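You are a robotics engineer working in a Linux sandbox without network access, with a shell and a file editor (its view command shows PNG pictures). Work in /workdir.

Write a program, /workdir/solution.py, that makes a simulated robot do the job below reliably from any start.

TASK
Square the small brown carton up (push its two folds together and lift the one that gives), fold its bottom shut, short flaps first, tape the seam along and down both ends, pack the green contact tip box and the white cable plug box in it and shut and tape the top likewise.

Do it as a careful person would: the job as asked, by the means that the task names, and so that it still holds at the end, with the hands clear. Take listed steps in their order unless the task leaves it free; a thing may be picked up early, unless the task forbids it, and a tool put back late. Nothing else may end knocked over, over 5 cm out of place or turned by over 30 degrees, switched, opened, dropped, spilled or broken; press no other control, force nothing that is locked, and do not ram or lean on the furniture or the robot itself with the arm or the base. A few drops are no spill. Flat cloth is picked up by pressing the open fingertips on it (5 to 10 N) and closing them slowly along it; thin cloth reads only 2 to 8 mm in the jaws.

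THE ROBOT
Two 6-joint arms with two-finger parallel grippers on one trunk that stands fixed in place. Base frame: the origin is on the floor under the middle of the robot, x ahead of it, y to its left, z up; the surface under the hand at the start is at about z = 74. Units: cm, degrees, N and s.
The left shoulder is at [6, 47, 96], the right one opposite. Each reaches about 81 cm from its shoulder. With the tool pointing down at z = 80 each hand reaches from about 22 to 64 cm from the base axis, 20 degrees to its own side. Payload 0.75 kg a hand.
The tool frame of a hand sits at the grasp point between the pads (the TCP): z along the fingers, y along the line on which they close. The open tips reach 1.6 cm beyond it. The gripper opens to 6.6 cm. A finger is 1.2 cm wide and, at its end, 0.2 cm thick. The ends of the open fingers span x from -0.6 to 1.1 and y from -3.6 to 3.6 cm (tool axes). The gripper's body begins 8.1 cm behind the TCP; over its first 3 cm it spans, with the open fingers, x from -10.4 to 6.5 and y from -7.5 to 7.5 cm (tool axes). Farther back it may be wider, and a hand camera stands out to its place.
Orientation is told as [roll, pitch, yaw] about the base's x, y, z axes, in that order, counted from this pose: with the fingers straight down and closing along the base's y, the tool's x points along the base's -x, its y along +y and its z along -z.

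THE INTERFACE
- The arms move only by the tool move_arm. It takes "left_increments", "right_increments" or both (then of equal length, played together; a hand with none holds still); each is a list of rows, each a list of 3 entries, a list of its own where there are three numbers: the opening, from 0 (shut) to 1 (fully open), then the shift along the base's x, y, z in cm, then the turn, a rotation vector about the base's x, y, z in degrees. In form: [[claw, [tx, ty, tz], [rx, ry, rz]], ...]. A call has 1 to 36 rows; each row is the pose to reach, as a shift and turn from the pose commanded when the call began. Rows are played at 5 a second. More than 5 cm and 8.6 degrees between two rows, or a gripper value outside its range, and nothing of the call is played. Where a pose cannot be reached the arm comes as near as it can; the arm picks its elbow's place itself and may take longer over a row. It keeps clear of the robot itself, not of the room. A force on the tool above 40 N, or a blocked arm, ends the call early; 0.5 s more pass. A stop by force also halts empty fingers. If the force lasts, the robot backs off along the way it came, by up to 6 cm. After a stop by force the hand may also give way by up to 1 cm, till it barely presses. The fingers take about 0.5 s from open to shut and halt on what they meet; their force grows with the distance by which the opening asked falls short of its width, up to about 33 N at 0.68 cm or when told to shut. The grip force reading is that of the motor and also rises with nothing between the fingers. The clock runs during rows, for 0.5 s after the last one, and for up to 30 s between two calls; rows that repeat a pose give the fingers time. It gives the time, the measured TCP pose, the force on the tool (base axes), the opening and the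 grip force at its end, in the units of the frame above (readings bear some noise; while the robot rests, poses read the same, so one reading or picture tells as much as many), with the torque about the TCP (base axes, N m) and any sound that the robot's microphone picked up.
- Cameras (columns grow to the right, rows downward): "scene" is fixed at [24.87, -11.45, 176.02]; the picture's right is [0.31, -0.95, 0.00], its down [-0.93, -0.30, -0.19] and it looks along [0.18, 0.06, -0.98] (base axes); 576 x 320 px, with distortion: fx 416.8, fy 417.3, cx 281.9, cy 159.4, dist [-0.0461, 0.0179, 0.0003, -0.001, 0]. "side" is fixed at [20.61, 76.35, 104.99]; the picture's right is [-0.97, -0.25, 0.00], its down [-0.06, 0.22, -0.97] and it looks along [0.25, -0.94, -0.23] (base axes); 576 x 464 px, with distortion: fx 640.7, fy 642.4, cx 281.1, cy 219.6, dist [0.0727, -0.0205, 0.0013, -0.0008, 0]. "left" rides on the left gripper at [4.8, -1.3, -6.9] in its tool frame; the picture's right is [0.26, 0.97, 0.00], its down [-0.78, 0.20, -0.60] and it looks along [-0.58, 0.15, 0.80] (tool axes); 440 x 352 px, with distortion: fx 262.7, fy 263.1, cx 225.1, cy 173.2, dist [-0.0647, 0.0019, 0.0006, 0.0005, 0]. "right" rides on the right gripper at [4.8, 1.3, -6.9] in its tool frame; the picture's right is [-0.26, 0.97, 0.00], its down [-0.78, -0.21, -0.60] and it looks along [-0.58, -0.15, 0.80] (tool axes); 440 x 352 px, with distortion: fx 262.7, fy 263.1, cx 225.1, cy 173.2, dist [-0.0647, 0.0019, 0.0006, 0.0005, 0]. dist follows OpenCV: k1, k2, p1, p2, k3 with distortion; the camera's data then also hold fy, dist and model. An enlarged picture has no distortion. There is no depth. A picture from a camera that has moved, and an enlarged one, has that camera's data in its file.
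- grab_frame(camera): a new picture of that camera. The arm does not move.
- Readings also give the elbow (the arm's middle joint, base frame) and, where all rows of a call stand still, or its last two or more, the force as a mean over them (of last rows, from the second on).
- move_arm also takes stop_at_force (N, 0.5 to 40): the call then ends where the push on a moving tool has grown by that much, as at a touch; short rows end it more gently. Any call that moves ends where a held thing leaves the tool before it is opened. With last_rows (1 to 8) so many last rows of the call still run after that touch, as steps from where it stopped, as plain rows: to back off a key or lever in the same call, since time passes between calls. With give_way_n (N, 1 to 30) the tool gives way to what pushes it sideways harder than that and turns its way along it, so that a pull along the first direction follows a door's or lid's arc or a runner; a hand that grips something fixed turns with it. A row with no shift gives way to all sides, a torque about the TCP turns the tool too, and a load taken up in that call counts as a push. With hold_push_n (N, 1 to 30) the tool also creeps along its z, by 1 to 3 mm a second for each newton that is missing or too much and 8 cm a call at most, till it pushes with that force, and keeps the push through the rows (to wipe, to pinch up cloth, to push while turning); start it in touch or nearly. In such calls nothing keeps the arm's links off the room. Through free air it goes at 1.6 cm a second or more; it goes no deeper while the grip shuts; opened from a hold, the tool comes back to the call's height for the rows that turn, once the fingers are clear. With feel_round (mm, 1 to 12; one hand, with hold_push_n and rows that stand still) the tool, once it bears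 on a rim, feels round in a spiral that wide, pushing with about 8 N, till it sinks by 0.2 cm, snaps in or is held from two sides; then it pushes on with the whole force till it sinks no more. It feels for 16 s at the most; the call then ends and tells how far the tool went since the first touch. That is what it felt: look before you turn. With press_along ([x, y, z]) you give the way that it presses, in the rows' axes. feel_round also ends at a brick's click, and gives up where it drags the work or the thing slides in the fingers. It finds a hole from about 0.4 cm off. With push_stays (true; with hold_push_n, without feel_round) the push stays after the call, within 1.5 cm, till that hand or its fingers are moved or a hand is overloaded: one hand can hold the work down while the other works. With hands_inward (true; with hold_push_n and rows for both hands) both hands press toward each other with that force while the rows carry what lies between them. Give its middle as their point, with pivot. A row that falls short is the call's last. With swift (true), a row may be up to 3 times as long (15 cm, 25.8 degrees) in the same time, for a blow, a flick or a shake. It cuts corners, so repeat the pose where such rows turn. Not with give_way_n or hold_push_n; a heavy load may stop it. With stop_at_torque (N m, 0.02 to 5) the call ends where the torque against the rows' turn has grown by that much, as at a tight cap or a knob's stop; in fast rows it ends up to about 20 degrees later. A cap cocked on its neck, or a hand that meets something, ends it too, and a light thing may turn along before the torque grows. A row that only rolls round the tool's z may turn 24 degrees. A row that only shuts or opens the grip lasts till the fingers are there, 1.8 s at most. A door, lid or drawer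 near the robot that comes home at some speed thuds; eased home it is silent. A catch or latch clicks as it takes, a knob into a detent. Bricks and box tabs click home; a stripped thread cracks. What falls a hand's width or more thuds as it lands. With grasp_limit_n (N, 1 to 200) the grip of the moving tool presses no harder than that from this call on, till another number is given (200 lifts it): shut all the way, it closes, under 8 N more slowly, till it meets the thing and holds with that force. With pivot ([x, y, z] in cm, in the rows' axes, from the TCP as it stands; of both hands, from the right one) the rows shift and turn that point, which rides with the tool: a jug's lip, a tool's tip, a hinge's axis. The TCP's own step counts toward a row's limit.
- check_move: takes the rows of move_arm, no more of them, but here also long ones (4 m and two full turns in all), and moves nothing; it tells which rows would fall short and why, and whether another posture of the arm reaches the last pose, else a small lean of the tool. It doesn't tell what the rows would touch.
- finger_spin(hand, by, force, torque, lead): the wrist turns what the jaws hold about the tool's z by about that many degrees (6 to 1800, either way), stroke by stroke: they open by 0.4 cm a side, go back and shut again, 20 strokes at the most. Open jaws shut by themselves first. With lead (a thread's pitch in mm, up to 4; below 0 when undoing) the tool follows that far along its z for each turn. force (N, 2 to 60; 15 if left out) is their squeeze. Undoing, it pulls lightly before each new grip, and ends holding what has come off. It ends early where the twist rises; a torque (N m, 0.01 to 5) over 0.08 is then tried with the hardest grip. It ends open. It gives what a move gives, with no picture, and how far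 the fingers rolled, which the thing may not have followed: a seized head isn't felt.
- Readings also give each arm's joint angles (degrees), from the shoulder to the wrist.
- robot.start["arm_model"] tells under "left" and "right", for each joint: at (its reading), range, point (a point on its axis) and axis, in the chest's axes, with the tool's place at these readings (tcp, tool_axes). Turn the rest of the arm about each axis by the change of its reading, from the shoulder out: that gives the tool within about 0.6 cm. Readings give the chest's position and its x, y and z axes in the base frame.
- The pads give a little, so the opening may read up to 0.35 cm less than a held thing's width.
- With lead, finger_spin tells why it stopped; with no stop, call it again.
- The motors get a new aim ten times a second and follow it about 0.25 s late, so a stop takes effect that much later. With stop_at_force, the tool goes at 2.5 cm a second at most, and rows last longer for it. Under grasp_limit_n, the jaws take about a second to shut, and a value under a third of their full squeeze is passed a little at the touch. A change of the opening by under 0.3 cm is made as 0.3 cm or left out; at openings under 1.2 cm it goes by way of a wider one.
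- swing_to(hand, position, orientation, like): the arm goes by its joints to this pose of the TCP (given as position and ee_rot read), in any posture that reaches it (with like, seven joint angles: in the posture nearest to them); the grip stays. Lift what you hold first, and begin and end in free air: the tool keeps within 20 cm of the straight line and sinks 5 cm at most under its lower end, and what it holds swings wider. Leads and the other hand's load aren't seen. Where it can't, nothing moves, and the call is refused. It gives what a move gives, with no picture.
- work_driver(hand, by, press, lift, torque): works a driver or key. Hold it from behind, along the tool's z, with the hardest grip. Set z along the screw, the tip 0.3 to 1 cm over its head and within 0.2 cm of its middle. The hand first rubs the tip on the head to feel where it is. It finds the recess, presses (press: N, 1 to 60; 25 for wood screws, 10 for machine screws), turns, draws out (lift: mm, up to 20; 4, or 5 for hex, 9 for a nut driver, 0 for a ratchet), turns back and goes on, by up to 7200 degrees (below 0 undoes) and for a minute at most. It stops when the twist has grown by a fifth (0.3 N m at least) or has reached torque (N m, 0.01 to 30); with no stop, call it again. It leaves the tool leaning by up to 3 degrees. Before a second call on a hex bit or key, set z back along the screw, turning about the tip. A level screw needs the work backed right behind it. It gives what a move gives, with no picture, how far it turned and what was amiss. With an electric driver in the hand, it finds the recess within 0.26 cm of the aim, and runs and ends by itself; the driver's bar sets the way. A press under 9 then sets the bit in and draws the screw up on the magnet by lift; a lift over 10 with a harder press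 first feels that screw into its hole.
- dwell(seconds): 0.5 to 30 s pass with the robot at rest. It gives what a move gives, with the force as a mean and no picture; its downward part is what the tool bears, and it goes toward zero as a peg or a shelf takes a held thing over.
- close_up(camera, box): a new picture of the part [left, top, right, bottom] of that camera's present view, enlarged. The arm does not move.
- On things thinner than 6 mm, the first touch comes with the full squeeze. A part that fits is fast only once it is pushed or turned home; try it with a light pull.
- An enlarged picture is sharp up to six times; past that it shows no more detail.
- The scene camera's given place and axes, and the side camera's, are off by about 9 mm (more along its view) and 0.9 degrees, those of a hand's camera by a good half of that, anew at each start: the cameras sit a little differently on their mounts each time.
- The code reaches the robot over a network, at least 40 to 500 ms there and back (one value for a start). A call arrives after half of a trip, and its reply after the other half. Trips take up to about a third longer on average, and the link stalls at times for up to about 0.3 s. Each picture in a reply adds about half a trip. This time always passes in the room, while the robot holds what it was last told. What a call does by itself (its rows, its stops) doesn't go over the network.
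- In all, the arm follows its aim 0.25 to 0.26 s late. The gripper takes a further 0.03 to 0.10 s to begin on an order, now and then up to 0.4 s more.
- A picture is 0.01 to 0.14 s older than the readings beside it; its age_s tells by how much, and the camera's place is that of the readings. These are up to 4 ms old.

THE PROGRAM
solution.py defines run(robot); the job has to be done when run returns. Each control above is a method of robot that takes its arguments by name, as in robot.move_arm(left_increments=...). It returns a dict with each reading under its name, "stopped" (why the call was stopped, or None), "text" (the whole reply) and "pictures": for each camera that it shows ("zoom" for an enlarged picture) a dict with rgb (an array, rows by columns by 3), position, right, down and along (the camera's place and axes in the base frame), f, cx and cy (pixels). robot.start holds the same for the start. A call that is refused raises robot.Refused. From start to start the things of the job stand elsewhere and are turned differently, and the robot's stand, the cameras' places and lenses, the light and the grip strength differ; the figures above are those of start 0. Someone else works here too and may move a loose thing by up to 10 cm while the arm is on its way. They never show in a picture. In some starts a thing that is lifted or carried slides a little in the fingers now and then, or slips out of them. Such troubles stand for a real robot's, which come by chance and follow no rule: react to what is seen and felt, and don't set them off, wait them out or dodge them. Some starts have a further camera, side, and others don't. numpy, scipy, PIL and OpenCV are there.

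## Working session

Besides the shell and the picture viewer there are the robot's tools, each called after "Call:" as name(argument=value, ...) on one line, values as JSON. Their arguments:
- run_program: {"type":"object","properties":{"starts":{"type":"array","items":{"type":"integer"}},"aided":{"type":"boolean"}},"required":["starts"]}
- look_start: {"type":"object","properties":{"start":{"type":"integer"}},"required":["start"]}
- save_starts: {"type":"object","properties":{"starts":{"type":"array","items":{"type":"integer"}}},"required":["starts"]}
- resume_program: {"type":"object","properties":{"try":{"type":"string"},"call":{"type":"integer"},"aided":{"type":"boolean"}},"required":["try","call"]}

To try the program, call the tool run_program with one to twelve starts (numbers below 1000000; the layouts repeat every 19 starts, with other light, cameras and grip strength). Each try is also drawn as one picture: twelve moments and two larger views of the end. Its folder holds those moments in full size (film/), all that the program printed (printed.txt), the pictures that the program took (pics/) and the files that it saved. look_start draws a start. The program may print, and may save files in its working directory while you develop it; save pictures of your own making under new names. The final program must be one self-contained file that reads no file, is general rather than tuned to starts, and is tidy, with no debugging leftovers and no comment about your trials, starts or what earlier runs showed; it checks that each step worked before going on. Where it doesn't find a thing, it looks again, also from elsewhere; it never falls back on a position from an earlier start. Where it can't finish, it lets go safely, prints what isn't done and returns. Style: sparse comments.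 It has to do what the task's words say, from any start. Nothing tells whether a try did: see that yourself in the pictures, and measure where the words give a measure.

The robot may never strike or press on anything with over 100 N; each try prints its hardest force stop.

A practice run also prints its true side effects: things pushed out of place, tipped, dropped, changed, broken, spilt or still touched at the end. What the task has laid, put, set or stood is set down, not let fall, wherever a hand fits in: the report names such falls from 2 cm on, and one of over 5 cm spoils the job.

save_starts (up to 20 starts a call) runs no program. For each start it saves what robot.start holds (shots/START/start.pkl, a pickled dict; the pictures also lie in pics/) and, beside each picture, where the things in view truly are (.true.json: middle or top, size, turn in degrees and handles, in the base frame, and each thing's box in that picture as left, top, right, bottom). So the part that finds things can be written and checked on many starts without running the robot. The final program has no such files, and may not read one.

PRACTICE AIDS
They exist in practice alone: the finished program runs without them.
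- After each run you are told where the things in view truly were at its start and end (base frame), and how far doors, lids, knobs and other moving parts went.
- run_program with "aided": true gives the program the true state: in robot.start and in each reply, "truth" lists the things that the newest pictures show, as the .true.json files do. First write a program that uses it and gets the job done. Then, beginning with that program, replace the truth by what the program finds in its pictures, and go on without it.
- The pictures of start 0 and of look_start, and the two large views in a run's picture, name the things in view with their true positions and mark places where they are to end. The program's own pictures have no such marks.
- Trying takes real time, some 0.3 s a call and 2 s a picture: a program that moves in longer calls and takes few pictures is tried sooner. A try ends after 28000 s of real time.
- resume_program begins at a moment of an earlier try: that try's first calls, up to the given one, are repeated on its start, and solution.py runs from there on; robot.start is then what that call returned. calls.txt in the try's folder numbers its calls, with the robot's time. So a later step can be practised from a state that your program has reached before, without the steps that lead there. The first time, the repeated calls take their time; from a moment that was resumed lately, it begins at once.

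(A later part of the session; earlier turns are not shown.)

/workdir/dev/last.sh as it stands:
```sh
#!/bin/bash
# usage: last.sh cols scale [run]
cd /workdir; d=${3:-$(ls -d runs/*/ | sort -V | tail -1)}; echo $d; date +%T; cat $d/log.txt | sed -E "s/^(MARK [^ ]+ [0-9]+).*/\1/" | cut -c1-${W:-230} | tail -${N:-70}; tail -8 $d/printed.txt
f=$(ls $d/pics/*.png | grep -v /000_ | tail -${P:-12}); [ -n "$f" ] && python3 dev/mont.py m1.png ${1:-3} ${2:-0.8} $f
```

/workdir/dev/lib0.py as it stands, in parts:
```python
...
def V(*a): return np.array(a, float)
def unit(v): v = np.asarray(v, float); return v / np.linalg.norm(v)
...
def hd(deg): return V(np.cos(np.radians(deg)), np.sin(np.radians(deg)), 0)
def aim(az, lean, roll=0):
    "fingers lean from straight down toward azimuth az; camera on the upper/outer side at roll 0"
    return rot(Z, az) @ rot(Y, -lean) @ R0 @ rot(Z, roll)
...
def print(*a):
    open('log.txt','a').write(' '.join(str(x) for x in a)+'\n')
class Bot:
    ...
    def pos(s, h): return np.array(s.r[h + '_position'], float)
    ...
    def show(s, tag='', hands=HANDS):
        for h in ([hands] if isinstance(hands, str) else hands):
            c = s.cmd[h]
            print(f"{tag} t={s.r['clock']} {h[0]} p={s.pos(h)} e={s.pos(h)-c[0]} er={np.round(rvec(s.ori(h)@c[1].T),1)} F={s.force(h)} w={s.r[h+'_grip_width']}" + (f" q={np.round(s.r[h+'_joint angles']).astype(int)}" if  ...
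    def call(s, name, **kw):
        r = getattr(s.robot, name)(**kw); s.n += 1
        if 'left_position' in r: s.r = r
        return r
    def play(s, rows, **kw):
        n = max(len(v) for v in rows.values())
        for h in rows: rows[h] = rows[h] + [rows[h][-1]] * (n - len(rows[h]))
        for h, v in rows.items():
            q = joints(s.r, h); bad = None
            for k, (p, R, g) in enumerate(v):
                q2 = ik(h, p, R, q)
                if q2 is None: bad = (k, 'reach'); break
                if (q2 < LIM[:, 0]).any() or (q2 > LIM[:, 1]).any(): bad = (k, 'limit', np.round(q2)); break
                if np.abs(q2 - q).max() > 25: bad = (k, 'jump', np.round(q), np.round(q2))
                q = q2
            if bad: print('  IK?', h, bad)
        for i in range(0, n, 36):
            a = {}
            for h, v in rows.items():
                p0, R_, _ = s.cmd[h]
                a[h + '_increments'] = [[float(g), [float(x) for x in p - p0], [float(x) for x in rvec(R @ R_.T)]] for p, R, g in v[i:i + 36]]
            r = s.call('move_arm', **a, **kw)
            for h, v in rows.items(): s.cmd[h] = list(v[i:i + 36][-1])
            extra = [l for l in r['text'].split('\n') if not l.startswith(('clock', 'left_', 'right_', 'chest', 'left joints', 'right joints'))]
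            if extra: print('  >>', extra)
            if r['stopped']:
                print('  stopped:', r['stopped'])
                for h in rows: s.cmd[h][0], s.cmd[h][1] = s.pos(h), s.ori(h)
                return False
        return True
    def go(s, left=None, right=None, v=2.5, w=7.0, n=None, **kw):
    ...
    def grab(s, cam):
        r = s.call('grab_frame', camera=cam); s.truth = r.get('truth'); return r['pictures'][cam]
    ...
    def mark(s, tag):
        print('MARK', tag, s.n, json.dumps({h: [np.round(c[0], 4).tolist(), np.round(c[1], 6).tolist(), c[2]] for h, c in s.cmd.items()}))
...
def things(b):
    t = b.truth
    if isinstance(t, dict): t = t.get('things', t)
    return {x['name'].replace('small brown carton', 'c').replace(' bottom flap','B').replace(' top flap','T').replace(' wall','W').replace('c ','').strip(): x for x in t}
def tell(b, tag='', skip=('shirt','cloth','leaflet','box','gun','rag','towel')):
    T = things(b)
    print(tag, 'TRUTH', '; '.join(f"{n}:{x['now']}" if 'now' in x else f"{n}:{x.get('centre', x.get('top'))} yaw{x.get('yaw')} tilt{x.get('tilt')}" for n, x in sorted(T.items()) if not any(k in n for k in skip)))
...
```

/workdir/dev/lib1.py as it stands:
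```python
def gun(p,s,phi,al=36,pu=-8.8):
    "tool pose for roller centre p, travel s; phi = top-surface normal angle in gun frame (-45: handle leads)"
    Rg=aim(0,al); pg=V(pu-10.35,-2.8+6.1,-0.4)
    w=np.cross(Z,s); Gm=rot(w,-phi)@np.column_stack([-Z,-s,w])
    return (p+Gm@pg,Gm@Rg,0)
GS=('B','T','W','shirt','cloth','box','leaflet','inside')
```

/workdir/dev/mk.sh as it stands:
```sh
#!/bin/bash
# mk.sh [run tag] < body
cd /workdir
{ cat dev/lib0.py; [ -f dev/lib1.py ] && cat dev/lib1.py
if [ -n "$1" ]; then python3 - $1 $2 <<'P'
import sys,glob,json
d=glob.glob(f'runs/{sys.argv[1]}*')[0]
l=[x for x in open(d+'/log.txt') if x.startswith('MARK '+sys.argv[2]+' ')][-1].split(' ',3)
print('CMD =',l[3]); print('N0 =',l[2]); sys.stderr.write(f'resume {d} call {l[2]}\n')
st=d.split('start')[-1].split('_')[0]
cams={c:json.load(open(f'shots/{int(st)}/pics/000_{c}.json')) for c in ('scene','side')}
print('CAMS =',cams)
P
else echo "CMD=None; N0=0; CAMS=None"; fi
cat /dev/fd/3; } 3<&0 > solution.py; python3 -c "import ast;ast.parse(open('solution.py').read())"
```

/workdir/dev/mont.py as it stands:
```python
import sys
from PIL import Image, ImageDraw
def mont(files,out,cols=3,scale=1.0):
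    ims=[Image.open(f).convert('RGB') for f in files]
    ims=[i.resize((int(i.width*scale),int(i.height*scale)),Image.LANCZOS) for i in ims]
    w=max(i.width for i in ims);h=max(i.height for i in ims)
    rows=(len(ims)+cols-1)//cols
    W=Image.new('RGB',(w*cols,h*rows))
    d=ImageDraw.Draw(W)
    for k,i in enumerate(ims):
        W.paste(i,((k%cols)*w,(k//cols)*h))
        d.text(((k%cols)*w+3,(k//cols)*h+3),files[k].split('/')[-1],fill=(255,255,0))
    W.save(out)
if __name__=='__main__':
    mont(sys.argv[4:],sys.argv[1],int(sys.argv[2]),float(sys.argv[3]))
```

```bash
cd /workdir; P=8 dev/last.sh 4 0.7
```

```text
runs/011_start0/
22:51:53
  >> ['stops so far: 1']
 t=23.0 l p=[47.08  6.3  75.56] e=[ 0.12 -0.05  0.29] er=[-0.2 -0.5  0.1] F=[ 2.2 -0.8  0.1] w=6.61
 t=23.0 r p=[ 48.79 -36.04  86.73] e=[-0.03  0.32 -0.45] er=[ 0.3  0.6 -0.6] F=[ 4.3  1.1 -0.3] w=6.61
 TRUTH backB:0.0; backT:0.0; backW:175.3; c:[47.4, -6.6, 74.2] yaw-87.0 tilt0; frontB:0.0; frontT:-0.0; inside:[43.0, -6.9, 82.8] yaw-87.0 tiltNone; leftB:0.0; leftT:0.0; leftW:4.7
 TRUTH backB:0.0; backT:0.0; backW:175.3; c:[47.4, -6.6, 74.2] yaw-87.0 tilt0; frontB:0.0; frontT:-0.0; inside:[43.0, -6.9, 82.8] yaw-87.0 tiltNone; leftB:0.0; leftT:0.0; leftW:4.7
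  >> ['stops so far: 1']
  >> ['stops so far: 1']
 t=31.4 l p=[49.21  6.5  77.48] e=[ 0.28 -0.39  0.98] er=[-0.2 -1.1  0.4] F=[ 2.  -1.7  1.3] w=2.03
 t=31.4 r p=[ 48.63 -36.09  86.7 ] e=[-0.19  0.27 -0.48] er=[ 0.3  0.9 -0.6] F=[ 1.6  1.2 -0.3] w=6.61
  >> ['stops so far: 1']
  >> ['stops so far: 1']
 TRUTH backB:0.0; backT:0.0; backW:175.3; c:[47.4, -6.7, 74.2] yaw-86.0 tilt0; frontB:0.0; frontT:0.0; inside:[43.0, -7.0, 82.8] yaw-86.0 tiltNone; leftB:0.0; leftT:0.0; leftW:4.7
  >> ['stops so far: 1']
45 t=35.8 l p=[49.14  6.56 77.32] e=[ 0.21 -0.33  0.82] er=[-0.3 -0.7  0.7] F=[-0.8 -0.8  1.7] w=2.03
45 t=35.8 r p=[ 48.18 -28.54  82.79] e=[0.01 0.03 0.3 ] er=[-0.1  0.4 -0.6] F=[-2.4  0.9  1.8] w=6.61
 TRUTH backB:0.0; backT:0.0; backW:175.3; c:[47.4, -6.7, 74.2] yaw-86.0 tilt0; frontB:0.0; frontT:0.0; inside:[43.0, -7.0, 82.8] yaw-86.0 tiltNone; leftB:0.0; leftT:0.0; leftW:4.7
  >> ['stops so far: 1']
60 t=37.3 l p=[49.13  6.58 77.28] e=[ 0.2  -0.31  0.78] er=[-0.3 -0.7  0.6] F=[-0.4  0.2  2. ] w=2.03
60 t=37.3 r p=[ 47.67 -25.99  83.21] e=[-0.41  0.1  -1.18] er=[ 0.5  2.2 -0.5] F=[ 6.8 -0.3 -3.5] w=6.61
 TRUTH backB:0.0; backT:0.0; backW:175.3; c:[47.4, -6.7, 74.2] yaw-86.0 tilt0; frontB:0.0; frontT:0.0; inside:[43.0, -7.0, 82.8] yaw-86.0 tiltNone; leftB:0.0; leftT:0.0; leftW:4.7
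  >> ['stops so far: 1']
75 t=38.8 l p=[49.12  6.61 77.24] e=[ 0.19 -0.28  0.74] er=[-0.3 -0.6  0.6] F=[-0.5  0.1  1.8] w=2.03
75 t=38.8 r p=[ 47.41 -23.19  84.09] e=[-0.57  0.01 -1.5 ] er=[ 0.2  2.5 -0.5] F=[ 4.1  0.6 -3.7] w=6.61
 TRUTH backB:0.0; backT:0.0; backW:175.3; c:[47.4, -6.7, 74.2] yaw-86.0 tilt0; frontB:0.0; frontT:0.0; inside:[43.0, -7.0, 82.8] yaw-86.0 tiltNone; leftB:0.0; leftT:0.0; leftW:4.7
  >> ['stops so far: 1']
90 t=40.3 l p=[49.11  6.63 77.21] e=[ 0.18 -0.26  0.71] er=[-0.3 -0.6  0.6] F=[0.1 0.6 1.6] w=2.03
90 t=40.3 r p=[ 47.1  -20.2   84.35] e=[-0.77 -0.11 -1.65] er=[-0.   2.9 -0.5] F=[-0.8 -0.3 -3.1] w=6.61
 TRUTH backB:0.0; backT:0.0; backW:175.3; c:[47.4, -6.7, 74.2] yaw-86.0 tilt0; frontB:0.0; frontT:0.0; inside:[43.0, -7.0, 82.8] yaw-86.0 tiltNone; leftB:0.0; leftT:0.0; leftW:4.7
  >> ['stops so far: 1']
100 t=41.5 l p=[49.1   6.64 77.18] e=[ 0.17 -0.25  0.68] er=[-0.3 -0.6  0.6] F=[-0.7 -0.2  1.8] w=2.03
100 t=41.5 r p=[ 47.16 -18.12  84.71] e=[-0.64 -0.11 -1.11] er=[-0.   2.1 -0.6] F=[-1.6 -1.  -1.1] w=6.61
 TRUTH backB:0.0; backT:0.0; backW:175.3; c:[47.4, -6.7, 74.2] yaw-86.0 tilt0; frontB:0.0; frontT:0.0; inside:[43.0, -7.0, 82.8] yaw-86.0 tiltNone; leftB:0.0; leftT:0.0; leftW:4.7
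MARK 90 41
  >> ['stops so far: 1']
 t=44.6 l p=[49.08  6.67 77.13] e=[ 0.15 -0.22  0.63] er=[-0.3 -0.5  0.7] F=[-0.3  0.   2.3] w=2.03
 t=44.6 r p=[ 47.76 -29.24  84.91] e=[-0.44  0.29 -1.31] er=[ 0.5  2.8 -0.9] F=[ 3.2  1.  -4. ] w=6.61
 TRUTH backB:0.0; backT:0.0; backW:175.3; c:[47.4, -6.7, 74.2] yaw-86.0 tilt0; frontB:0.0; frontT:0.0; inside:[43.0, -7.0, 82.8] yaw-86.0 tiltNone; leftB:0.0; leftT:0.0; leftW:4.7
 TRUTH backB:0.0; backT:0.0; backW:175.3; c:[47.4, -6.7, 74.2] yaw-86.0 tilt0; frontB:0.0; frontT:0.0; inside:[43.0, -7.0, 82.8] yaw-86.0 tiltNone; leftB:0.0; leftT:0.0; leftW:4.7
```

View /workdir/m1.png

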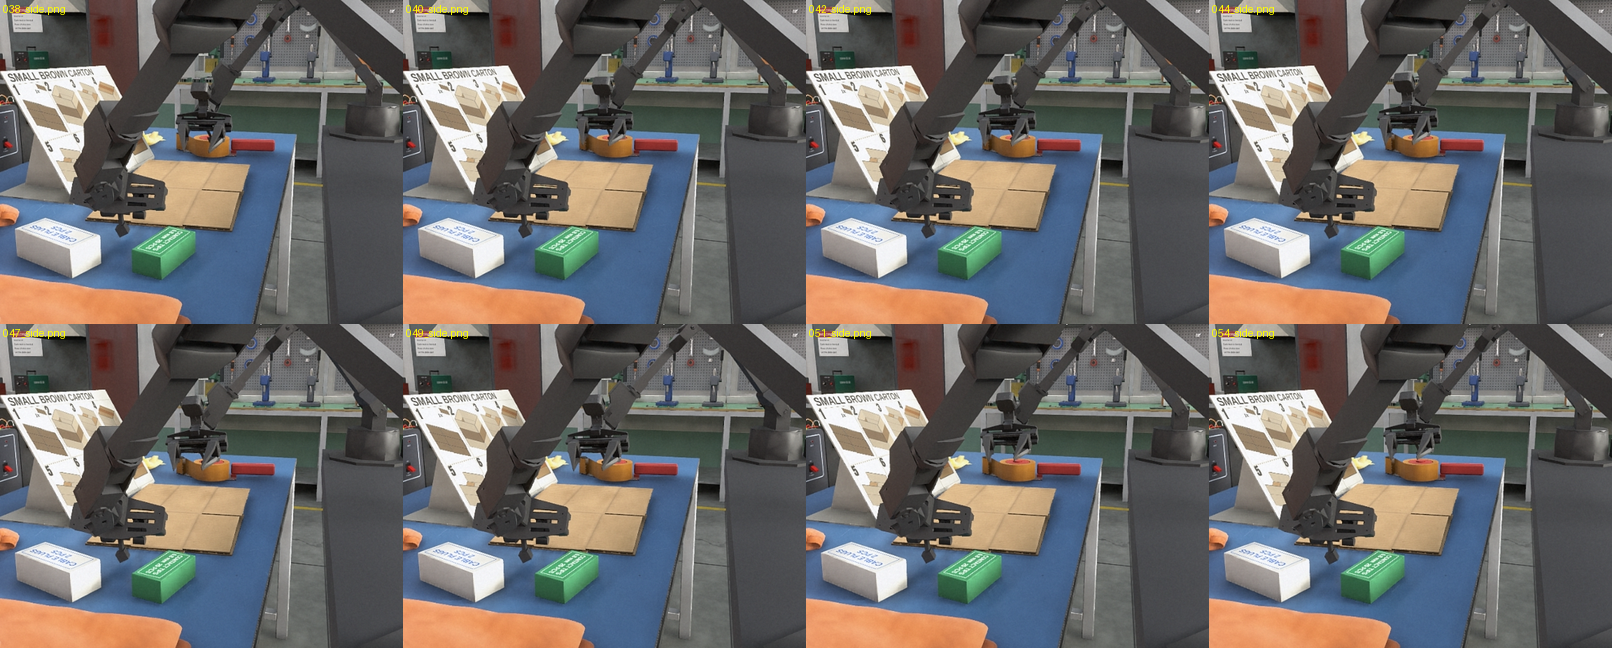

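```bash
cd /workdir; sed -i "s/'left joints', 'right joints'))\]/'left joints', 'right joints', 'stops so far'))]/; s/            if extra: print('  >>', extra)/            if extra and not r['stopped']: print('  >>', extra)/" dev/lib0.py
python3 - <<'E'
s=open('/workdir/dev/lib0.py').read()
i=s.index("def tell(")
j=s.index("SIDE = ")
s=s[:i]+'''def tell(b, tag='', skip=('shirt','cloth','leaflet','box','gun','rag','towel','inside')):
    T = things(b); b.T = T
    print(tag, 'T:', ' '.join(f"{n}:{x['now']}" if 'now' in x else f"{n}:{x.get('centre', x.get('top'))} yaw{x.get('yaw')} tilt{x.get('tilt')}" for n, x in sorted(T.items()) if not any(k in n for k in skip) and abs(x.get('now',1))>0.6 and n not in ('backW',)))
'''+s[j:]
open('/workdir/dev/lib0.py','w').write(s)
E
dev/mk.sh 011 90 <<'E'
def run(robot):
    b=Bot(robot)
    a=hd(-86); C=V(47.4,-6.7,74); FL=C-12*a; H=C+12*a; FR=C+29*a
    b.go(left=(FL+X*2-1.5*a+Z*0.5,aim(-90,48),0.4),right=(FR+a*3+Z*8,aim(94,25),0.8))
    b.go(right=(FR+a*3+Z*1.0,))
    b.go(right=(FR-a*0.5+Z*1.2,),v=1); b.show()
    b.grab('side'); tell(b)
    def wall(t,r=12,d=1.5): 
        t=np.radians(t)
        return H+a*(r*np.cos(t)+d)+Z*(1.5+r*np.sin(t))
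    b.go(right=[(wall(t,17,-1.2),) for t in (5,10,15,20,25)],v=1); b.show()
    b.grab('side'); tell(b)
    b.go(right=[(wall(35,16,0),aim(94,40)),(wall(45,14,1),aim(94,55))],v=1); b.show()
    b.grab('side'); tell(b)
    for t in (60,75,90):
        b.go(right=(wall(t),aim(94,65)),v=1); b.show(t)
        b.grab('side'); tell(b)
    b.mark('90')
    b.go(right=[(wall(70,13)+a*3,)],v=1); b.show()
    b.grab('side'); tell(b)
    b.go(right=[(wall(40,13)+a*3,)],v=1); b.show()
    b.grab('side'); tell(b)
E
```

```text
resume runs/011_start0 call 41
```

Call:
resume_program(try="011_start0", call=41, aided=true)

```text
start 0: the program ran to its end; ended at 60 s after 18 calls; force stops 0; side effects: sp carton left is still touched; sp carton right is still touched; picture: runs/012_start0/film.png
truly, at the start (base frame, cm): small brown carton middle [46.1, -7.1, 74.2], turned -90.0 degrees; green contact tip box middle [40.8, 17.8, 75.7], turned 77.0 degrees; small brown carton inside top [41.7, -7.1, 82.8], turned -90.0 degrees; white cable plug box middle [56.5, 21.0, 76.2], turned -20.0 degrees; small brown carton left bottom flap middle [37.1, -3.7, 74.9], turned to 0.0 degrees (shut 90.0, open 0.0); small brown carton left wall middle [46.1, -3.6, 74.9], turned to 2.0 degrees (shut 90.0, open 0.0); small brown carton front bottom flap middle [36.8, -7.2, 74.2], turned to 0.0 degrees (shut 90.0, open 0.0); small brown carton back bottom flap middle [36.9, -24.2, 75.2], turned to 0.0 degrees (shut 90.0, open 0.0); small brown carton left top flap middle [55.1, -3.5, 74.9], turned to 0.0 degrees (shut 90.0, open 0.0); folded orange t-shirt middle [51.0, 46.6, 76.9], turned -89.0 degrees; folded orange t-shirt middle [51.6, 45.8, 74.9], turned -91.0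 degrees; small brown carton back wall middle [46.3, -24.1, 75.2], turned to 178.0 degrees (shut 90.0, open 0.0); small brown carton front top flap middle [55.5, -7.1, 74.2], turned to 0.0 degrees (shut 90.0, open 0.0)
truly, at the end (base frame, cm): small brown carton middle [47.1, -5.9, 76.0], turned -90.0 degrees; green contact tip box middle [40.8, 17.8, 75.7], turned 77.0 degrees; small brown carton inside top [42.6, -4.6, 84.6], turned -90.0 degrees; white cable plug box middle [56.5, 21.0, 76.2], turned -20.0 degrees; small brown carton right wall middle [47.2, -25.3, 81.9], turned to 19.5 degrees (shut 90.0, open 0.0); small brown carton left wall middle [47.1, -1.4, 78.6], turned to 19.5 degrees (shut 90.0, open 0.0); small brown carton right top flap middle [56.2, -25.2, 81.9], turned to -0.1 degrees (shut 90.0, open 0.0); small brown carton left top flap middle [56.0, -1.3, 78.6], turned to 0.0 degrees (shut 90.0, open 0.0); small brown carton back wall middle [47.2, -20.8, 84.4], turned to 160.5 degrees (shut 90.0, open 0.0); small brown carton right bottom flap middle [38.2, -25.3, 81.9], turned to -0.1 degrees (shut 90.0, open 0.0); small brown carton back top flap middle [56.6, -20.7, 84.4], turned to 0.0 degrees (shut 90.0, open 0.0); small brown carton left bottom flap middle [38.1, -1.4, 78.6], turned to 0.0 degrees (shut 90.0, open 0.0); small brown carton front top flap middle [56.5, -5.8, 76.0], turned to 0.0 degrees (shut 90.0, open 0.0); small brown carton back bottom flap middle [37.8, -20.9, 84.4], turned to 0.0 degrees (shut 90.0, open 0.0); small brown carton front bottom flap middle [37.7, -5.9, 76.0], turned to 0.0 degrees (shut 90.0, open 0.0); red tape gun middle [46.1, -54.4, 76.9], turned 8.0 degrees
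truly, parts that move: small brown carton left bottom flap turns from 90 (shut) to 0 (open) degrees: 0 at the start, 0 to 0 on the way, 0 at the end; small brown carton left wall turns from 90 (shut) to 0 (open) degrees: 2 at the start, 2 to 49.1 on the way, 19.5 at the end; small brown carton front bottom flap turns from 90 (shut) to 0 (open) degrees: 0 at the start, 0 to 0.1 on the way, 0 at the end; small brown carton back bottom flap turns from 90 (shut) to 0 (open) degrees: 0 at the start, 0 to 0 on the way, 0 at the end; small brown carton left top flap turns from 90 (shut) to 0 (open) degrees: 0 at the start, 0 to 0 on the way, 0 at the end; small brown carton back wall turns from 90 (shut) to 0 (open) degrees: 178 at the start, 131 to 178 on the way, 160.5 at the end; small brown carton front top flap turns from 90 (shut) to 0 (open) degrees: 0 at the start, 0 to 0 on the way, 0 at the end; small brown carton right wall turns from 90 (shut) to 0 (open) degrees: 42.5 at the start, 4.5 to 49 on the way, 19.5 at the end
```

```bash
cd /workdir; P=8 dev/last.sh 4 0.6
```

```text
runs/012_start0/
22:52:54
 t=46.6 l p=[48.58  6.81 75.33] e=[0.12 0.04 0.83] er=[-0.7 -0.2  0.3] F=[-6.2  6.6  7.7] w=2.52
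 t=46.6 r p=[ 49.5  -35.75  75.66] e=[ 0.11 -0.62  0.46] er=[ 0.4 -0.2 -0.2] F=[-0.3 -7.2  8.1] w=5.28
 T: c:[47.5, -5.9, 74.2] yaw-87.0 tilt0 leftW:4.5 rightW:4.5
 t=49.3 l p=[48.62  6.82 75.34] e=[0.16 0.05 0.84] er=[-0.7 -0.5  0.1] F=[-7.7  9.   9.4] w=2.49
 t=49.3 r p=[ 48.87 -34.42  81.26] e=[-0.36 -1.58 -1.42] er=[-0.6  1.5 -0.5] F=[ -1.2 -11.5  -1.3] w=5.31
 T: c:[47.3, -6.0, 74.2] yaw-88.0 tilt0 leftW:24.4 rightW:24.4
 t=51.2 l p=[48.69  6.87 75.33] e=[0.23 0.1  0.83] er=[-0.7 -0.5  0.2] F=[-6.1  6.2  9.4] w=2.55
 t=51.2 r p=[ 49.38 -30.01  86.14] e=[ 0.38 -0.47  0.74] er=[ 0.  -0.3 -1.2] F=[-0.7 -1.9  1.2] w=5.31
 T: c:[47.6, -6.1, 74.4] yaw-87.0 tilt1 leftW:47.6 rightW:47.6
60 t=52.7 l p=[48.7   6.85 75.34] e=[0.24 0.08 0.84] er=[-0.7 -0.3  0.3] F=[-3.3  4.3  8.1] w=2.58
60 t=52.7 r p=[ 48.96 -26.25  86.28] e=[ 0.2  -0.1   0.39] er=[ 0.  -0.2 -1.1] F=[ 0.7 -1.   1.1] w=5.31
 T: c:[47.5, -5.7, 77.1] yaw-88.0 tilt14 leftW:28.6 rightW:28.6
75 t=54.2 l p=[48.71  6.83 75.34] e=[0.25 0.06 0.84] er=[-0.7 -0.4  0.3] F=[-3.4  5.4  5.4] w=2.58
75 t=54.2 r p=[ 48.2  -23.26  86.3 ] e=[-0.36  0.01 -0.79] er=[ 0.2  1.4 -0.6] F=[ 0.5 -1.2 -2. ] w=5.31
 T: c:[47.3, -5.4, 78.2] yaw-88.0 tilt20 leftW:23.0 rightW:23.0
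90 t=55.7 l p=[48.72  6.83 75.34] e=[0.26 0.06 0.84] er=[-0.7 -0.4  0.4] F=[-4.2  6.1  6.5] w=2.58
90 t=55.7 r p=[ 47.74 -20.24  86.33] e=[-0.6  -0.07 -1.17] er=[-0.2  2.  -0.5] F=[-3.1 -0.9 -2.2] w=5.31
 T: c:[47.1, -5.0, 79.2] yaw-90.0 tilt25 leftW:19.6 rightW:19.6
MARK 90 55
 t=58.1 l p=[48.73  6.82 75.34] e=[0.27 0.05 0.84] er=[-0.7 -0.4  0.4] F=[-3.9  6.4  7.4] w=2.58
 t=58.1 r p=[ 48.59 -27.31  86.42] e=[-0.27  0.29 -1.3 ] er=[ 0.3  2.2 -1. ] F=[ 4.1  1.  -3.4] w=5.31
 T: c:[47.0, -5.5, 77.7] yaw-90.0 tilt17 leftW:19.5 rightW:19.5
 t=60.2 l p=[48.74  6.82 75.36] e=[0.28 0.05 0.86] er=[-0.7 -0.4  0.4] F=[-4.1  5.7  7.5] w=2.58
 t=60.2 r p=[ 48.92 -32.73  84.04] e=[-0.33  0.36  0.18] er=[ 0.4  0.7 -0.9] F=[-4.7  0.4  1.7] w=5.31
 T: c:[47.1, -5.9, 76.0] yaw-90.0 tilt9 leftW:19.5 rightW:19.5
```

View /workdir/m1.png

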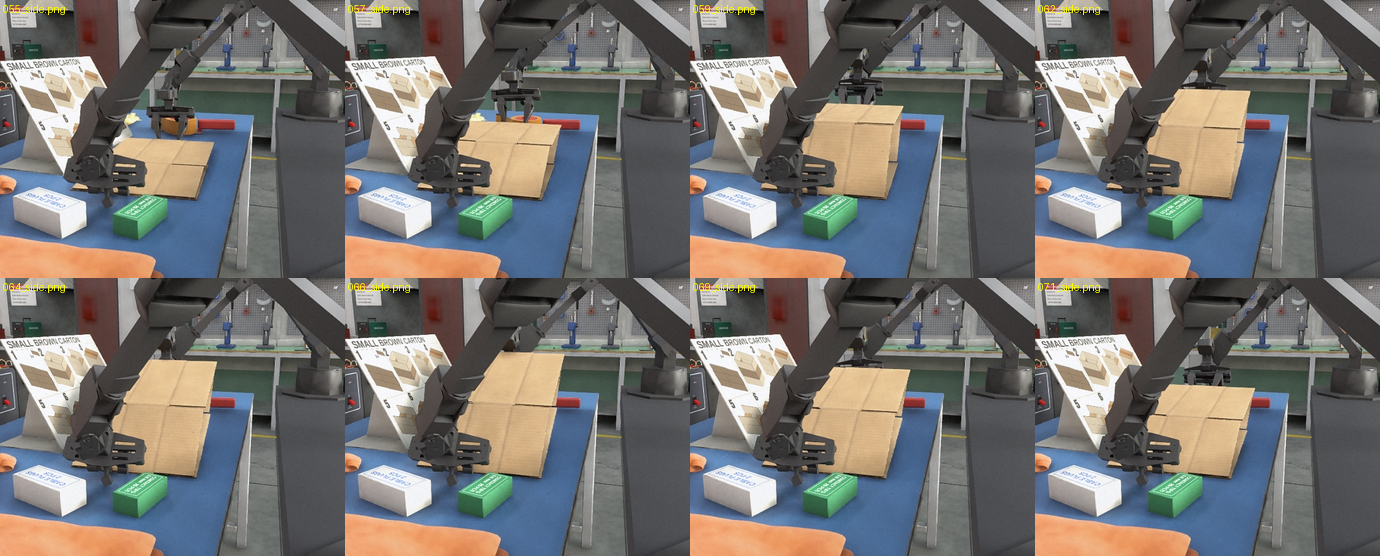

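```bash
cd /workdir
dev/mk.sh 011 90 <<'E'
def run(robot):
    b=Bot(robot)
    a=hd(-86); C=V(47.4,-6.7,74); FL=C-12*a; H=C+12*a; FR=C+29*a
    op=3.6
    def cup(p,lean):
        R=aim(94,lean,90); low=R[:,1]*np.sign(-R[2,1])
        return (p-low*op/2-R[:,2]*0.8,R,op/6.61)
    b.go(left=(FL+X*0.5-1.5*a+Z*0.5,aim(-90,48),0.3),right=cup(FR+a*2+Z*8,35))
    b.go(right=cup(FR+a*1.5+Z*0.2,35))
    b.go(right=cup(FR-a*1.0+Z*0.6,35),v=1); b.show()
    b.grab('side'); tell(b)
    def fold(t,d=1.5): 
        t=np.radians(t); F=H+17*(a*np.cos(t)+Z*np.sin(t))
        return F+unit(FL-F)*d+Z*1.0
    b.go(right=[cup(fold(t),35) for t in (5,10,15,20,25,35,45)],v=1); b.show()
    b.grab('side'); tell(b)
    for t in (60,75,90):
        b.go(right=cup(fold(t,0.5)-Z*1.5,40),v=1); b.show(t)
        b.grab('side'); tell(b)
    b.mark('90')
    b.go(right=cup(fold(100,0.5)-Z*1.5,40),v=1); b.show(100)
    b.grab('side'); tell(b)
    b.go(right=[cup(fold(t,-1),40) for t in (80,60,50)],v=1); b.show(t)
    b.go(right=cup(fold(50,-5),40))
    b.grab('side'); tell(b)
E
```

```text
resume runs/011_start0 call 41
```

Call:
resume_program(try="011_start0", call=41, aided=true)

```text
start 0: the program ran to its end; ended at 64 s after 17 calls; force stops 0; side effects: none; picture: runs/013_start0/film.png
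truly, at the start (base frame, cm): small brown carton middle [46.1, -7.1, 74.2], turned -90.0 degrees; green contact tip box middle [40.8, 17.8, 75.7], turned 77.0 degrees; small brown carton inside top [41.7, -7.1, 82.8], turned -90.0 degrees; white cable plug box middle [56.5, 21.0, 76.2], turned -20.0 degrees; small brown carton left bottom flap middle [37.1, -3.7, 74.9], turned to 0.0 degrees (shut 90.0, open 0.0); small brown carton left wall middle [46.1, -3.6, 74.9], turned to 2.0 degrees (shut 90.0, open 0.0); small brown carton front bottom flap middle [36.8, -7.2, 74.2], turned to 0.0 degrees (shut 90.0, open 0.0); small brown carton back bottom flap middle [36.9, -24.2, 75.2], turned to 0.0 degrees (shut 90.0, open 0.0); small brown carton left top flap middle [55.1, -3.5, 74.9], turned to 0.0 degrees (shut 90.0, open 0.0); folded orange t-shirt middle [51.0, 46.6, 76.9], turned -89.0 degrees; folded orange t-shirt middle [51.6, 45.8, 74.9], turned -91.0 degrees; small brown carton back wall middle [46.3, -24.1, 75.2], turned to 178.0 degrees (shut 90.0, open 0.0); small brown carton front top flap middle [55.5, -7.1, 74.2], turned to 0.0 degrees (shut 90.0, open 0.0)
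truly, at the end (base frame, cm): small brown carton middle [47.9, -6.1, 74.2], turned -87.0 degrees; green contact tip box middle [40.8, 17.8, 75.7], turned 77.0 degrees; small brown carton inside top [43.4, -6.3, 82.8], turned -87.0 degrees; white cable plug box middle [56.5, 21.0, 76.2], turned -20.0 degrees; small brown carton left wall middle [47.6, -1.3, 79.0], turned to 31.8 degrees (shut 90.0, open 0.0); small brown carton left top flap middle [56.6, -0.8, 79.0], turned to 0.0 degrees (shut 90.0, open 0.0); small brown carton left bottom flap middle [38.7, -1.7, 79.0], turned to 0.0 degrees (shut 90.0, open 0.0); small brown carton right wall middle [48.7, -25.4, 78.7], turned to 31.8 degrees (shut 90.0, open 0.0); small brown carton back wall middle [48.5, -20.6, 83.5], turned to 148.2 degrees (shut 90.0, open 0.0); small brown carton front top flap middle [57.2, -5.7, 74.2], turned to 0.0 degrees (shut 90.0, open 0.0); small brown carton right top flap middle [57.7, -25.0, 78.7], turned to -0.1 degrees (shut 90.0, open 0.0); small brown carton right bottom flap middle [39.7, -25.8, 78.7], turned to -0.1 degrees (shut 90.0, open 0.0); small brown carton back top flap middle [57.9, -20.1, 83.5], turned to 0.0 degrees (shut 90.0, open 0.0); small brown carton front bottom flap middle [38.5, -6.5, 74.2], turned to 0.0 degrees (shut 90.0, open 0.0); small brown carton back bottom flap middle [39.1, -21.0, 83.5], turned to 0.0 degrees (shut 90.0, open 0.0); red tape gun middle [46.1, -54.4, 76.9], turned 8.0 degrees
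truly, parts that move: small brown carton left bottom flap turns from 90 (shut) to 0 (open) degrees: 0 at the start, 0 to 0 on the way, 0 at the end; small brown carton left wall turns from 90 (shut) to 0 (open) degrees: 2 at the start, 2 to 96.4 on the way, 31.8 at the end; small brown carton front bottom flap turns from 90 (shut) to 0 (open) degrees: 0 at the start, 0 to 0 on the way, 0 at the end; small brown carton back bottom flap turns from 90 (shut) to 0 (open) degrees: 0 at the start, 0 to 0 on the way, 0 at the end; small brown carton left top flap turns from 90 (shut) to 0 (open) degrees: 0 at the start, 0 to 0 on the way, 0 at the end; small brown carton back wall turns from 90 (shut) to 0 (open) degrees: 178 at the start, 83.6 to 178 on the way, 148.2 at the end; small brown carton front top flap turns from 90 (shut) to 0 (open) degrees: 0 at the start, 0 to 0 on the way, 0 at the end; small brown carton back top flap turns from 90 (shut) to 0 (open) degrees: 0 at the start, 0 to 0 on the way, 0 at the end
```

```bash
cd /workdir; P=7 dev/last.sh 4 0.6
```

```text
runs/013_start0/
22:54:38
 t=47.6 l p=[47.74  6.69 75.38] e=[ 0.78 -0.08  0.88] er=[-1.1 -0.7  1.1] F=[ 5.2 -2.4  3. ] w=2.09
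 t=47.6 r p=[ 49.03 -33.51  76.24] e=[-0.25  0.11 -0.05] er=[-0.8  0.3 -0.4] F=[ 3.6  0.2 -0.3] w=3.6
 T: c:[47.4, -6.0, 74.2] yaw-87.0 tilt0 leftW:5.1
 t=51.5 l p=[47.71  6.7  75.38] e=[ 0.75 -0.07  0.88] er=[-1.  -0.7  1. ] F=[ 4.1 -1.1  5. ] w=2.03
 t=51.5 r p=[ 48.54 -28.8   86.63] e=[-0.37 -0.57 -1.6 ] er=[-1.6  2.  -1.1] F=[-1.2 -2.9 -2.8] w=3.68
 T: c:[47.3, -6.2, 74.2] yaw-87.0 tilt0 leftW:44.3 rightW:44.3
60 t=52.9 l p=[47.71  6.71 75.37] e=[ 0.75 -0.06  0.87] er=[-1.  -0.7  1. ] F=[3.9 0.1 4.6] w=2.03
60 t=52.9 r p=[ 48.52 -26.54  88.39] e=[-0.22 -0.71 -1.4 ] er=[-2.2  1.9 -1.1] F=[-0.5 -5.8 -1.2] w=3.74
 T: c:[47.4, -6.2, 74.2] yaw-87.0 tilt0 leftW:55.4 rightW:55.4
75 t=54.6 l p=[47.72  6.73 75.39] e=[ 0.76 -0.04  0.89] er=[-0.9 -0.7  1. ] F=[1.4 3.5 6.4] w=2.0
75 t=54.6 r p=[ 48.42 -22.37  90.59] e=[-0.03 -0.6  -0.85] er=[-1.4  1.  -0.5] F=[-2.3 -5.6  3.6] w=3.89
 T: c:[47.4, -6.3, 74.2] yaw-87.0 tilt0 leftW:73.5 rightW:73.5
  stopped: stopped in row 5 (right hand): the held thing left the tool; the commanded pose is now the measured one
90 t=56.9 l p=[47.7   6.74 75.39] e=[ 0.74 -0.03  0.89] er=[-0.9 -0.7  1. ] F=[-1.   0.9  3.3] w=2.03
90 t=56.9 r p=[ 48.   -17.65  92.04] e=[0. 0. 0.] er=[0. 0. 0.] F=[-2.5 -0.9 -0.2] w=3.54
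 T: c:[47.4, -6.5, 74.5] yaw-87.0 tilt2 leftW:91.5 rightW:91.5
MARK 90 53
100 t=58.4 l p=[48.23  7.29 75.38] e=[1.27 0.52 0.88] er=[-0.8 -0.7  1.6] F=[-0.7  7.2  1.6] w=2.03
100 t=58.4 r p=[ 48.46 -15.85  91.96] e=[ 0.52 -1.38  0.26] er=[-0.8 -0.5 -1.1] F=[ -5.9 -11.5   1. ] w=3.6
 T: c:[47.9, -6.0, 74.5] yaw-87.0 tilt1 leftW:96.4 rightW:96.4
90 t=62.9 l p=[47.81  6.84 75.4 ] e=[0.85 0.07 0.9 ] er=[-0.7 -0.7  1. ] F=[-0.3  0.9  0. ] w=2.03
90 t=62.9 r p=[ 49.15 -29.41  90.51] e=[0.15 0.23 0.37] er=[ 0.2 -0.3  0. ] F=[3.5 1.2 0.9] w=3.51
 T: c:[47.9, -6.1, 74.2] yaw-87.0 tilt0 leftW:31.8
```

View /workdir/m1.png

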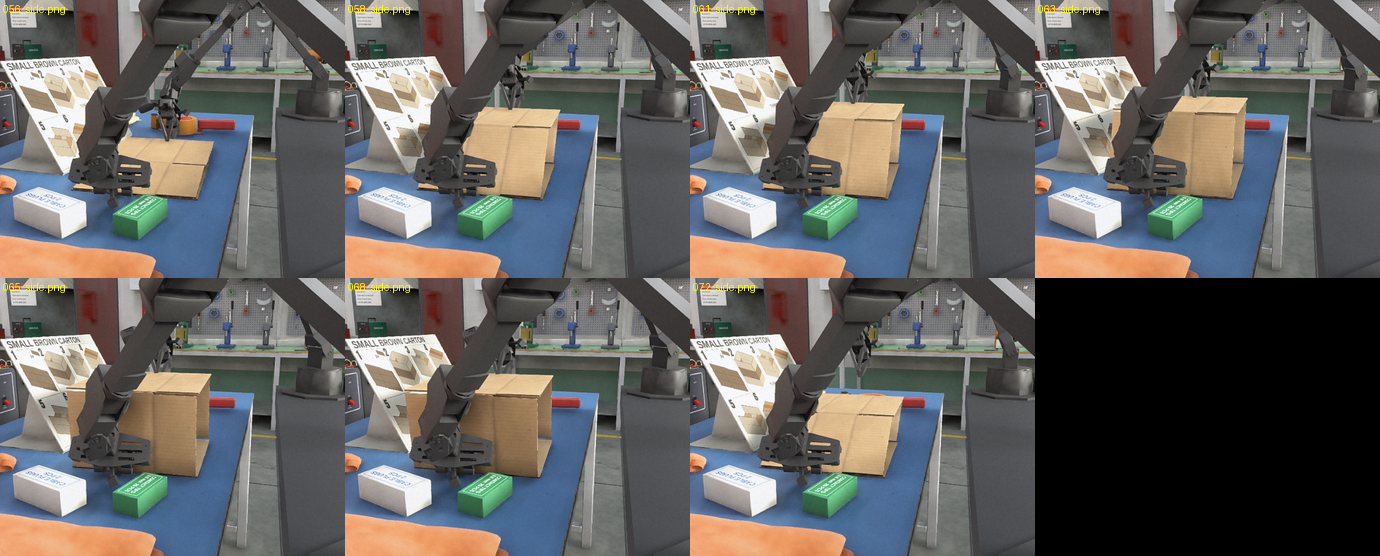

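```bash
cd /workdir
dev/mk.sh 013 90 <<'E'
def run(robot):
    b=Bot(robot)
    a=hd(-87); C=V(47.4,-6.5,74); FL=C-12*a; H=C+12*a; FR=C+29*a
    op=3.6
    def cup(p,lean):
        R=aim(94,lean,90); low=R[:,1]*np.sign(-R[2,1])
        return (p-low*op/2-R[:,2]*0.8,R,op/6.61)
    def fold(t,d=1.5): 
        t=np.radians(t); F=H+17*(a*np.cos(t)+Z*np.sin(t))
        return F+unit(FL-F)*d+Z*1.0
    b.go(right=(b.pos('right')-Z*0.7,))
    b.call('dwell',seconds=30); b.show()
    b.grab('side'); tell(b)
    for t in (80,70,60,50,40,30):
        b.go(right=cup(fold(t,-0.5)-Z*1.0,40),v=0.5); b.show(t,'right')
        b.grab('side'); tell(b)
    b.call('dwell',seconds=30); b.grab('side'); tell(b)
E
```

```text
resume runs/013_start0 call 53
```

Call:
resume_program(try="013_start0", call=53, aided=true)

```text
start 0: the program ran to its end; ended at 131 s after 17 calls; force stops 0; side effects: none; picture: runs/014_start0/film.png
truly, at the start (base frame, cm): small brown carton middle [46.1, -7.1, 74.2], turned -90.0 degrees; green contact tip box middle [40.8, 17.8, 75.7], turned 77.0 degrees; small brown carton inside top [41.7, -7.1, 82.8], turned -90.0 degrees; white cable plug box middle [56.5, 21.0, 76.2], turned -20.0 degrees; small brown carton left bottom flap middle [37.1, -3.7, 74.9], turned to 0.0 degrees (shut 90.0, open 0.0); small brown carton left wall middle [46.1, -3.6, 74.9], turned to 2.0 degrees (shut 90.0, open 0.0); small brown carton front bottom flap middle [36.8, -7.2, 74.2], turned to 0.0 degrees (shut 90.0, open 0.0); small brown carton back bottom flap middle [36.9, -24.2, 75.2], turned to 0.0 degrees (shut 90.0, open 0.0); small brown carton left top flap middle [55.1, -3.5, 74.9], turned to 0.0 degrees (shut 90.0, open 0.0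); folded orange t-shirt middle [51.0, 46.6, 76.9], turned -89.0 degrees; folded orange t-shirt middle [51.6, 45.8, 74.9], turned -91.0 degrees; small brown carton back wall middle [46.3, -24.1, 75.2], turned to 178.0 degrees (shut 90.0, open 0.0); small brown carton front top flap middle [55.5, -7.1, 74.2], turned to 0.0 degrees (shut 90.0, open 0.0)
truly, at the end (base frame, cm): small brown carton middle [47.4, -6.2, 74.2], turned -87.0 degrees; green contact tip box middle [40.8, 17.8, 75.7], turned 77.0 degrees; small brown carton inside top [43.0, -6.4, 82.8], turned -87.0 degrees; white cable plug box middle [56.5, 21.0, 76.2], turned -20.0 degrees; small brown carton left wall middle [47.2, -1.1, 79.3], turned to 33.9 degrees (shut 90.0, open 0.0); small brown carton right wall middle [48.4, -25.3, 79.0], turned to 33.9 degrees (shut 90.0, open 0.0); small brown carton left top flap middle [56.1, -0.7, 79.3], turned to 0.0 degrees (shut 90.0, open 0.0); small brown carton back wall middle [48.1, -20.2, 84.0], turned to 146.1 degrees (shut 90.0, open 0.0); small brown carton right top flap middle [57.4, -24.8, 78.9], turned to -0.1 degrees (shut 90.0, open 0.0); small brown carton right bottom flap middle [39.4, -25.7, 78.9], turned to -0.1 degrees (shut 90.0, open 0.0); small brown carton left bottom flap middle [38.2, -1.6, 79.3], turned to 0.0 degrees (shut 90.0, open 0.0); small brown carton back top flap middle [57.5, -19.8, 84.0], turned to 0.0 degrees (shut 90.0, open 0.0); small brown carton front top flap middle [56.8, -5.7, 74.2], turned to 0.0 degrees (shut 90.0, open 0.0); small brown carton back bottom flap middle [38.8, -20.7, 84.0], turned to 0.0 degrees (shut 90.0, open 0.0); small brown carton front bottom flap middle [38.0, -6.6, 74.2], turned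 to 0.0 degrees (shut 90.0, open 0.0); red tape gun middle [46.1, -54.4, 76.9], turned 8.0 degrees
truly, parts that move: small brown carton left bottom flap turns from 90 (shut) to 0 (open) degrees: 0 at the start, 0 to 0 on the way, 0 at the end; small brown carton left wall turns from 90 (shut) to 0 (open) degrees: 2 at the start, 2 to 91.6 on the way, 33.9 at the end; small brown carton front bottom flap turns from 90 (shut) to 0 (open) degrees: 0 at the start, 0 to 0 on the way, 0 at the end; small brown carton back bottom flap turns from 90 (shut) to 0 (open) degrees: 0 at the start, 0 to 0 on the way, 0 at the end; small brown carton left top flap turns from 90 (shut) to 0 (open) degrees: 0 at the start, 0 to 0 on the way, 0 at the end; small brown carton back wall turns from 90 (shut) to 0 (open) degrees: 178 at the start, 88.4 to 178 on the way, 146.1 at the end; small brown carton front top flap turns from 90 (shut) to 0 (open) degrees: 0 at the start, 0 to 0 on the way, 0 at the end; small brown carton back top flap turns from 90 (shut) to 0 (open) degrees: 0 at the start, 0 to 0 on the way, 0 at the end
```

```bash
cd /workdir; P=7 dev/last.sh 4 0.6
```

```text
runs/014_start0/
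22:56:32
 t=88.3 l p=[47.81  6.86 75.42] e=[0.85 0.09 0.92] er=[-0.9 -0.7  1. ] F=[0.1 0.5 0.9] w=2.03
 t=88.3 r p=[ 48.17 -17.81  91.66] e=[ 0.15 -0.15  0.31] er=[ 0.2 -0.4 -0.1] F=[-0.8 -2.4  0.7] w=3.54
 T: c:[47.4, -6.5, 74.3] yaw-87.0 tilt0 leftW:91.6 rightW:91.6
80 t=90.6 r p=[ 48.31 -20.94  91.66] e=[ 0.17  0.05 -1.12] er=[-0.4  1.2 -0.4] F=[ 6.9  1.7 -2.5] w=3.51
 T: c:[47.4, -6.3, 74.4] yaw-87.0 tilt1 leftW:78.8 rightW:78.8
70 t=92.5 r p=[ 48.45 -23.78  90.99] e=[ 0.15  0.09 -0.99] er=[-0.2  1.2 -0.4] F=[ 6.7  1.8 -2.3] w=3.51
 T: c:[47.4, -6.2, 74.5] yaw-87.0 tilt2 leftW:66.8 rightW:66.8
60 t=94.4 r p=[ 48.5  -26.42  90.06] e=[ 0.06  0.14 -0.64] er=[ 0.   0.8 -0.3] F=[ 5.9  1.6 -2.1] w=3.51
 T: c:[47.4, -6.2, 74.2] yaw-87.0 tilt0 leftW:59.5 rightW:59.5
50 t=96.3 r p=[ 48.75 -28.91  89.4 ] e=[0.19 0.09 0.43] er=[ 0.3 -0.3 -0.3] F=[ 1.9  1.7 -0.2] w=3.51
 T: c:[47.4, -6.2, 74.2] yaw-87.0 tilt0 leftW:49.7 rightW:49.7
40 t=98.2 r p=[ 48.91 -30.85  87.91] e=[0.24 0.25 1.07] er=[ 0.7 -0.8 -0.1] F=[ 1.7 -0.3  1.8] w=3.51
 T: c:[47.4, -6.2, 74.2] yaw-87.0 tilt0 leftW:35.7
30 t=100.1 r p=[ 48.85 -32.59  85.44] e=[0.09 0.22 1.06] er=[ 0.6 -0.8  0.2] F=[ 1.1 -0.2  2.2] w=3.51
 T: c:[47.4, -6.2, 74.2] yaw-87.0 tilt0 leftW:33.9
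 T: c:[47.4, -6.2, 74.2] yaw-87.0 tilt0 leftW:33.9
```

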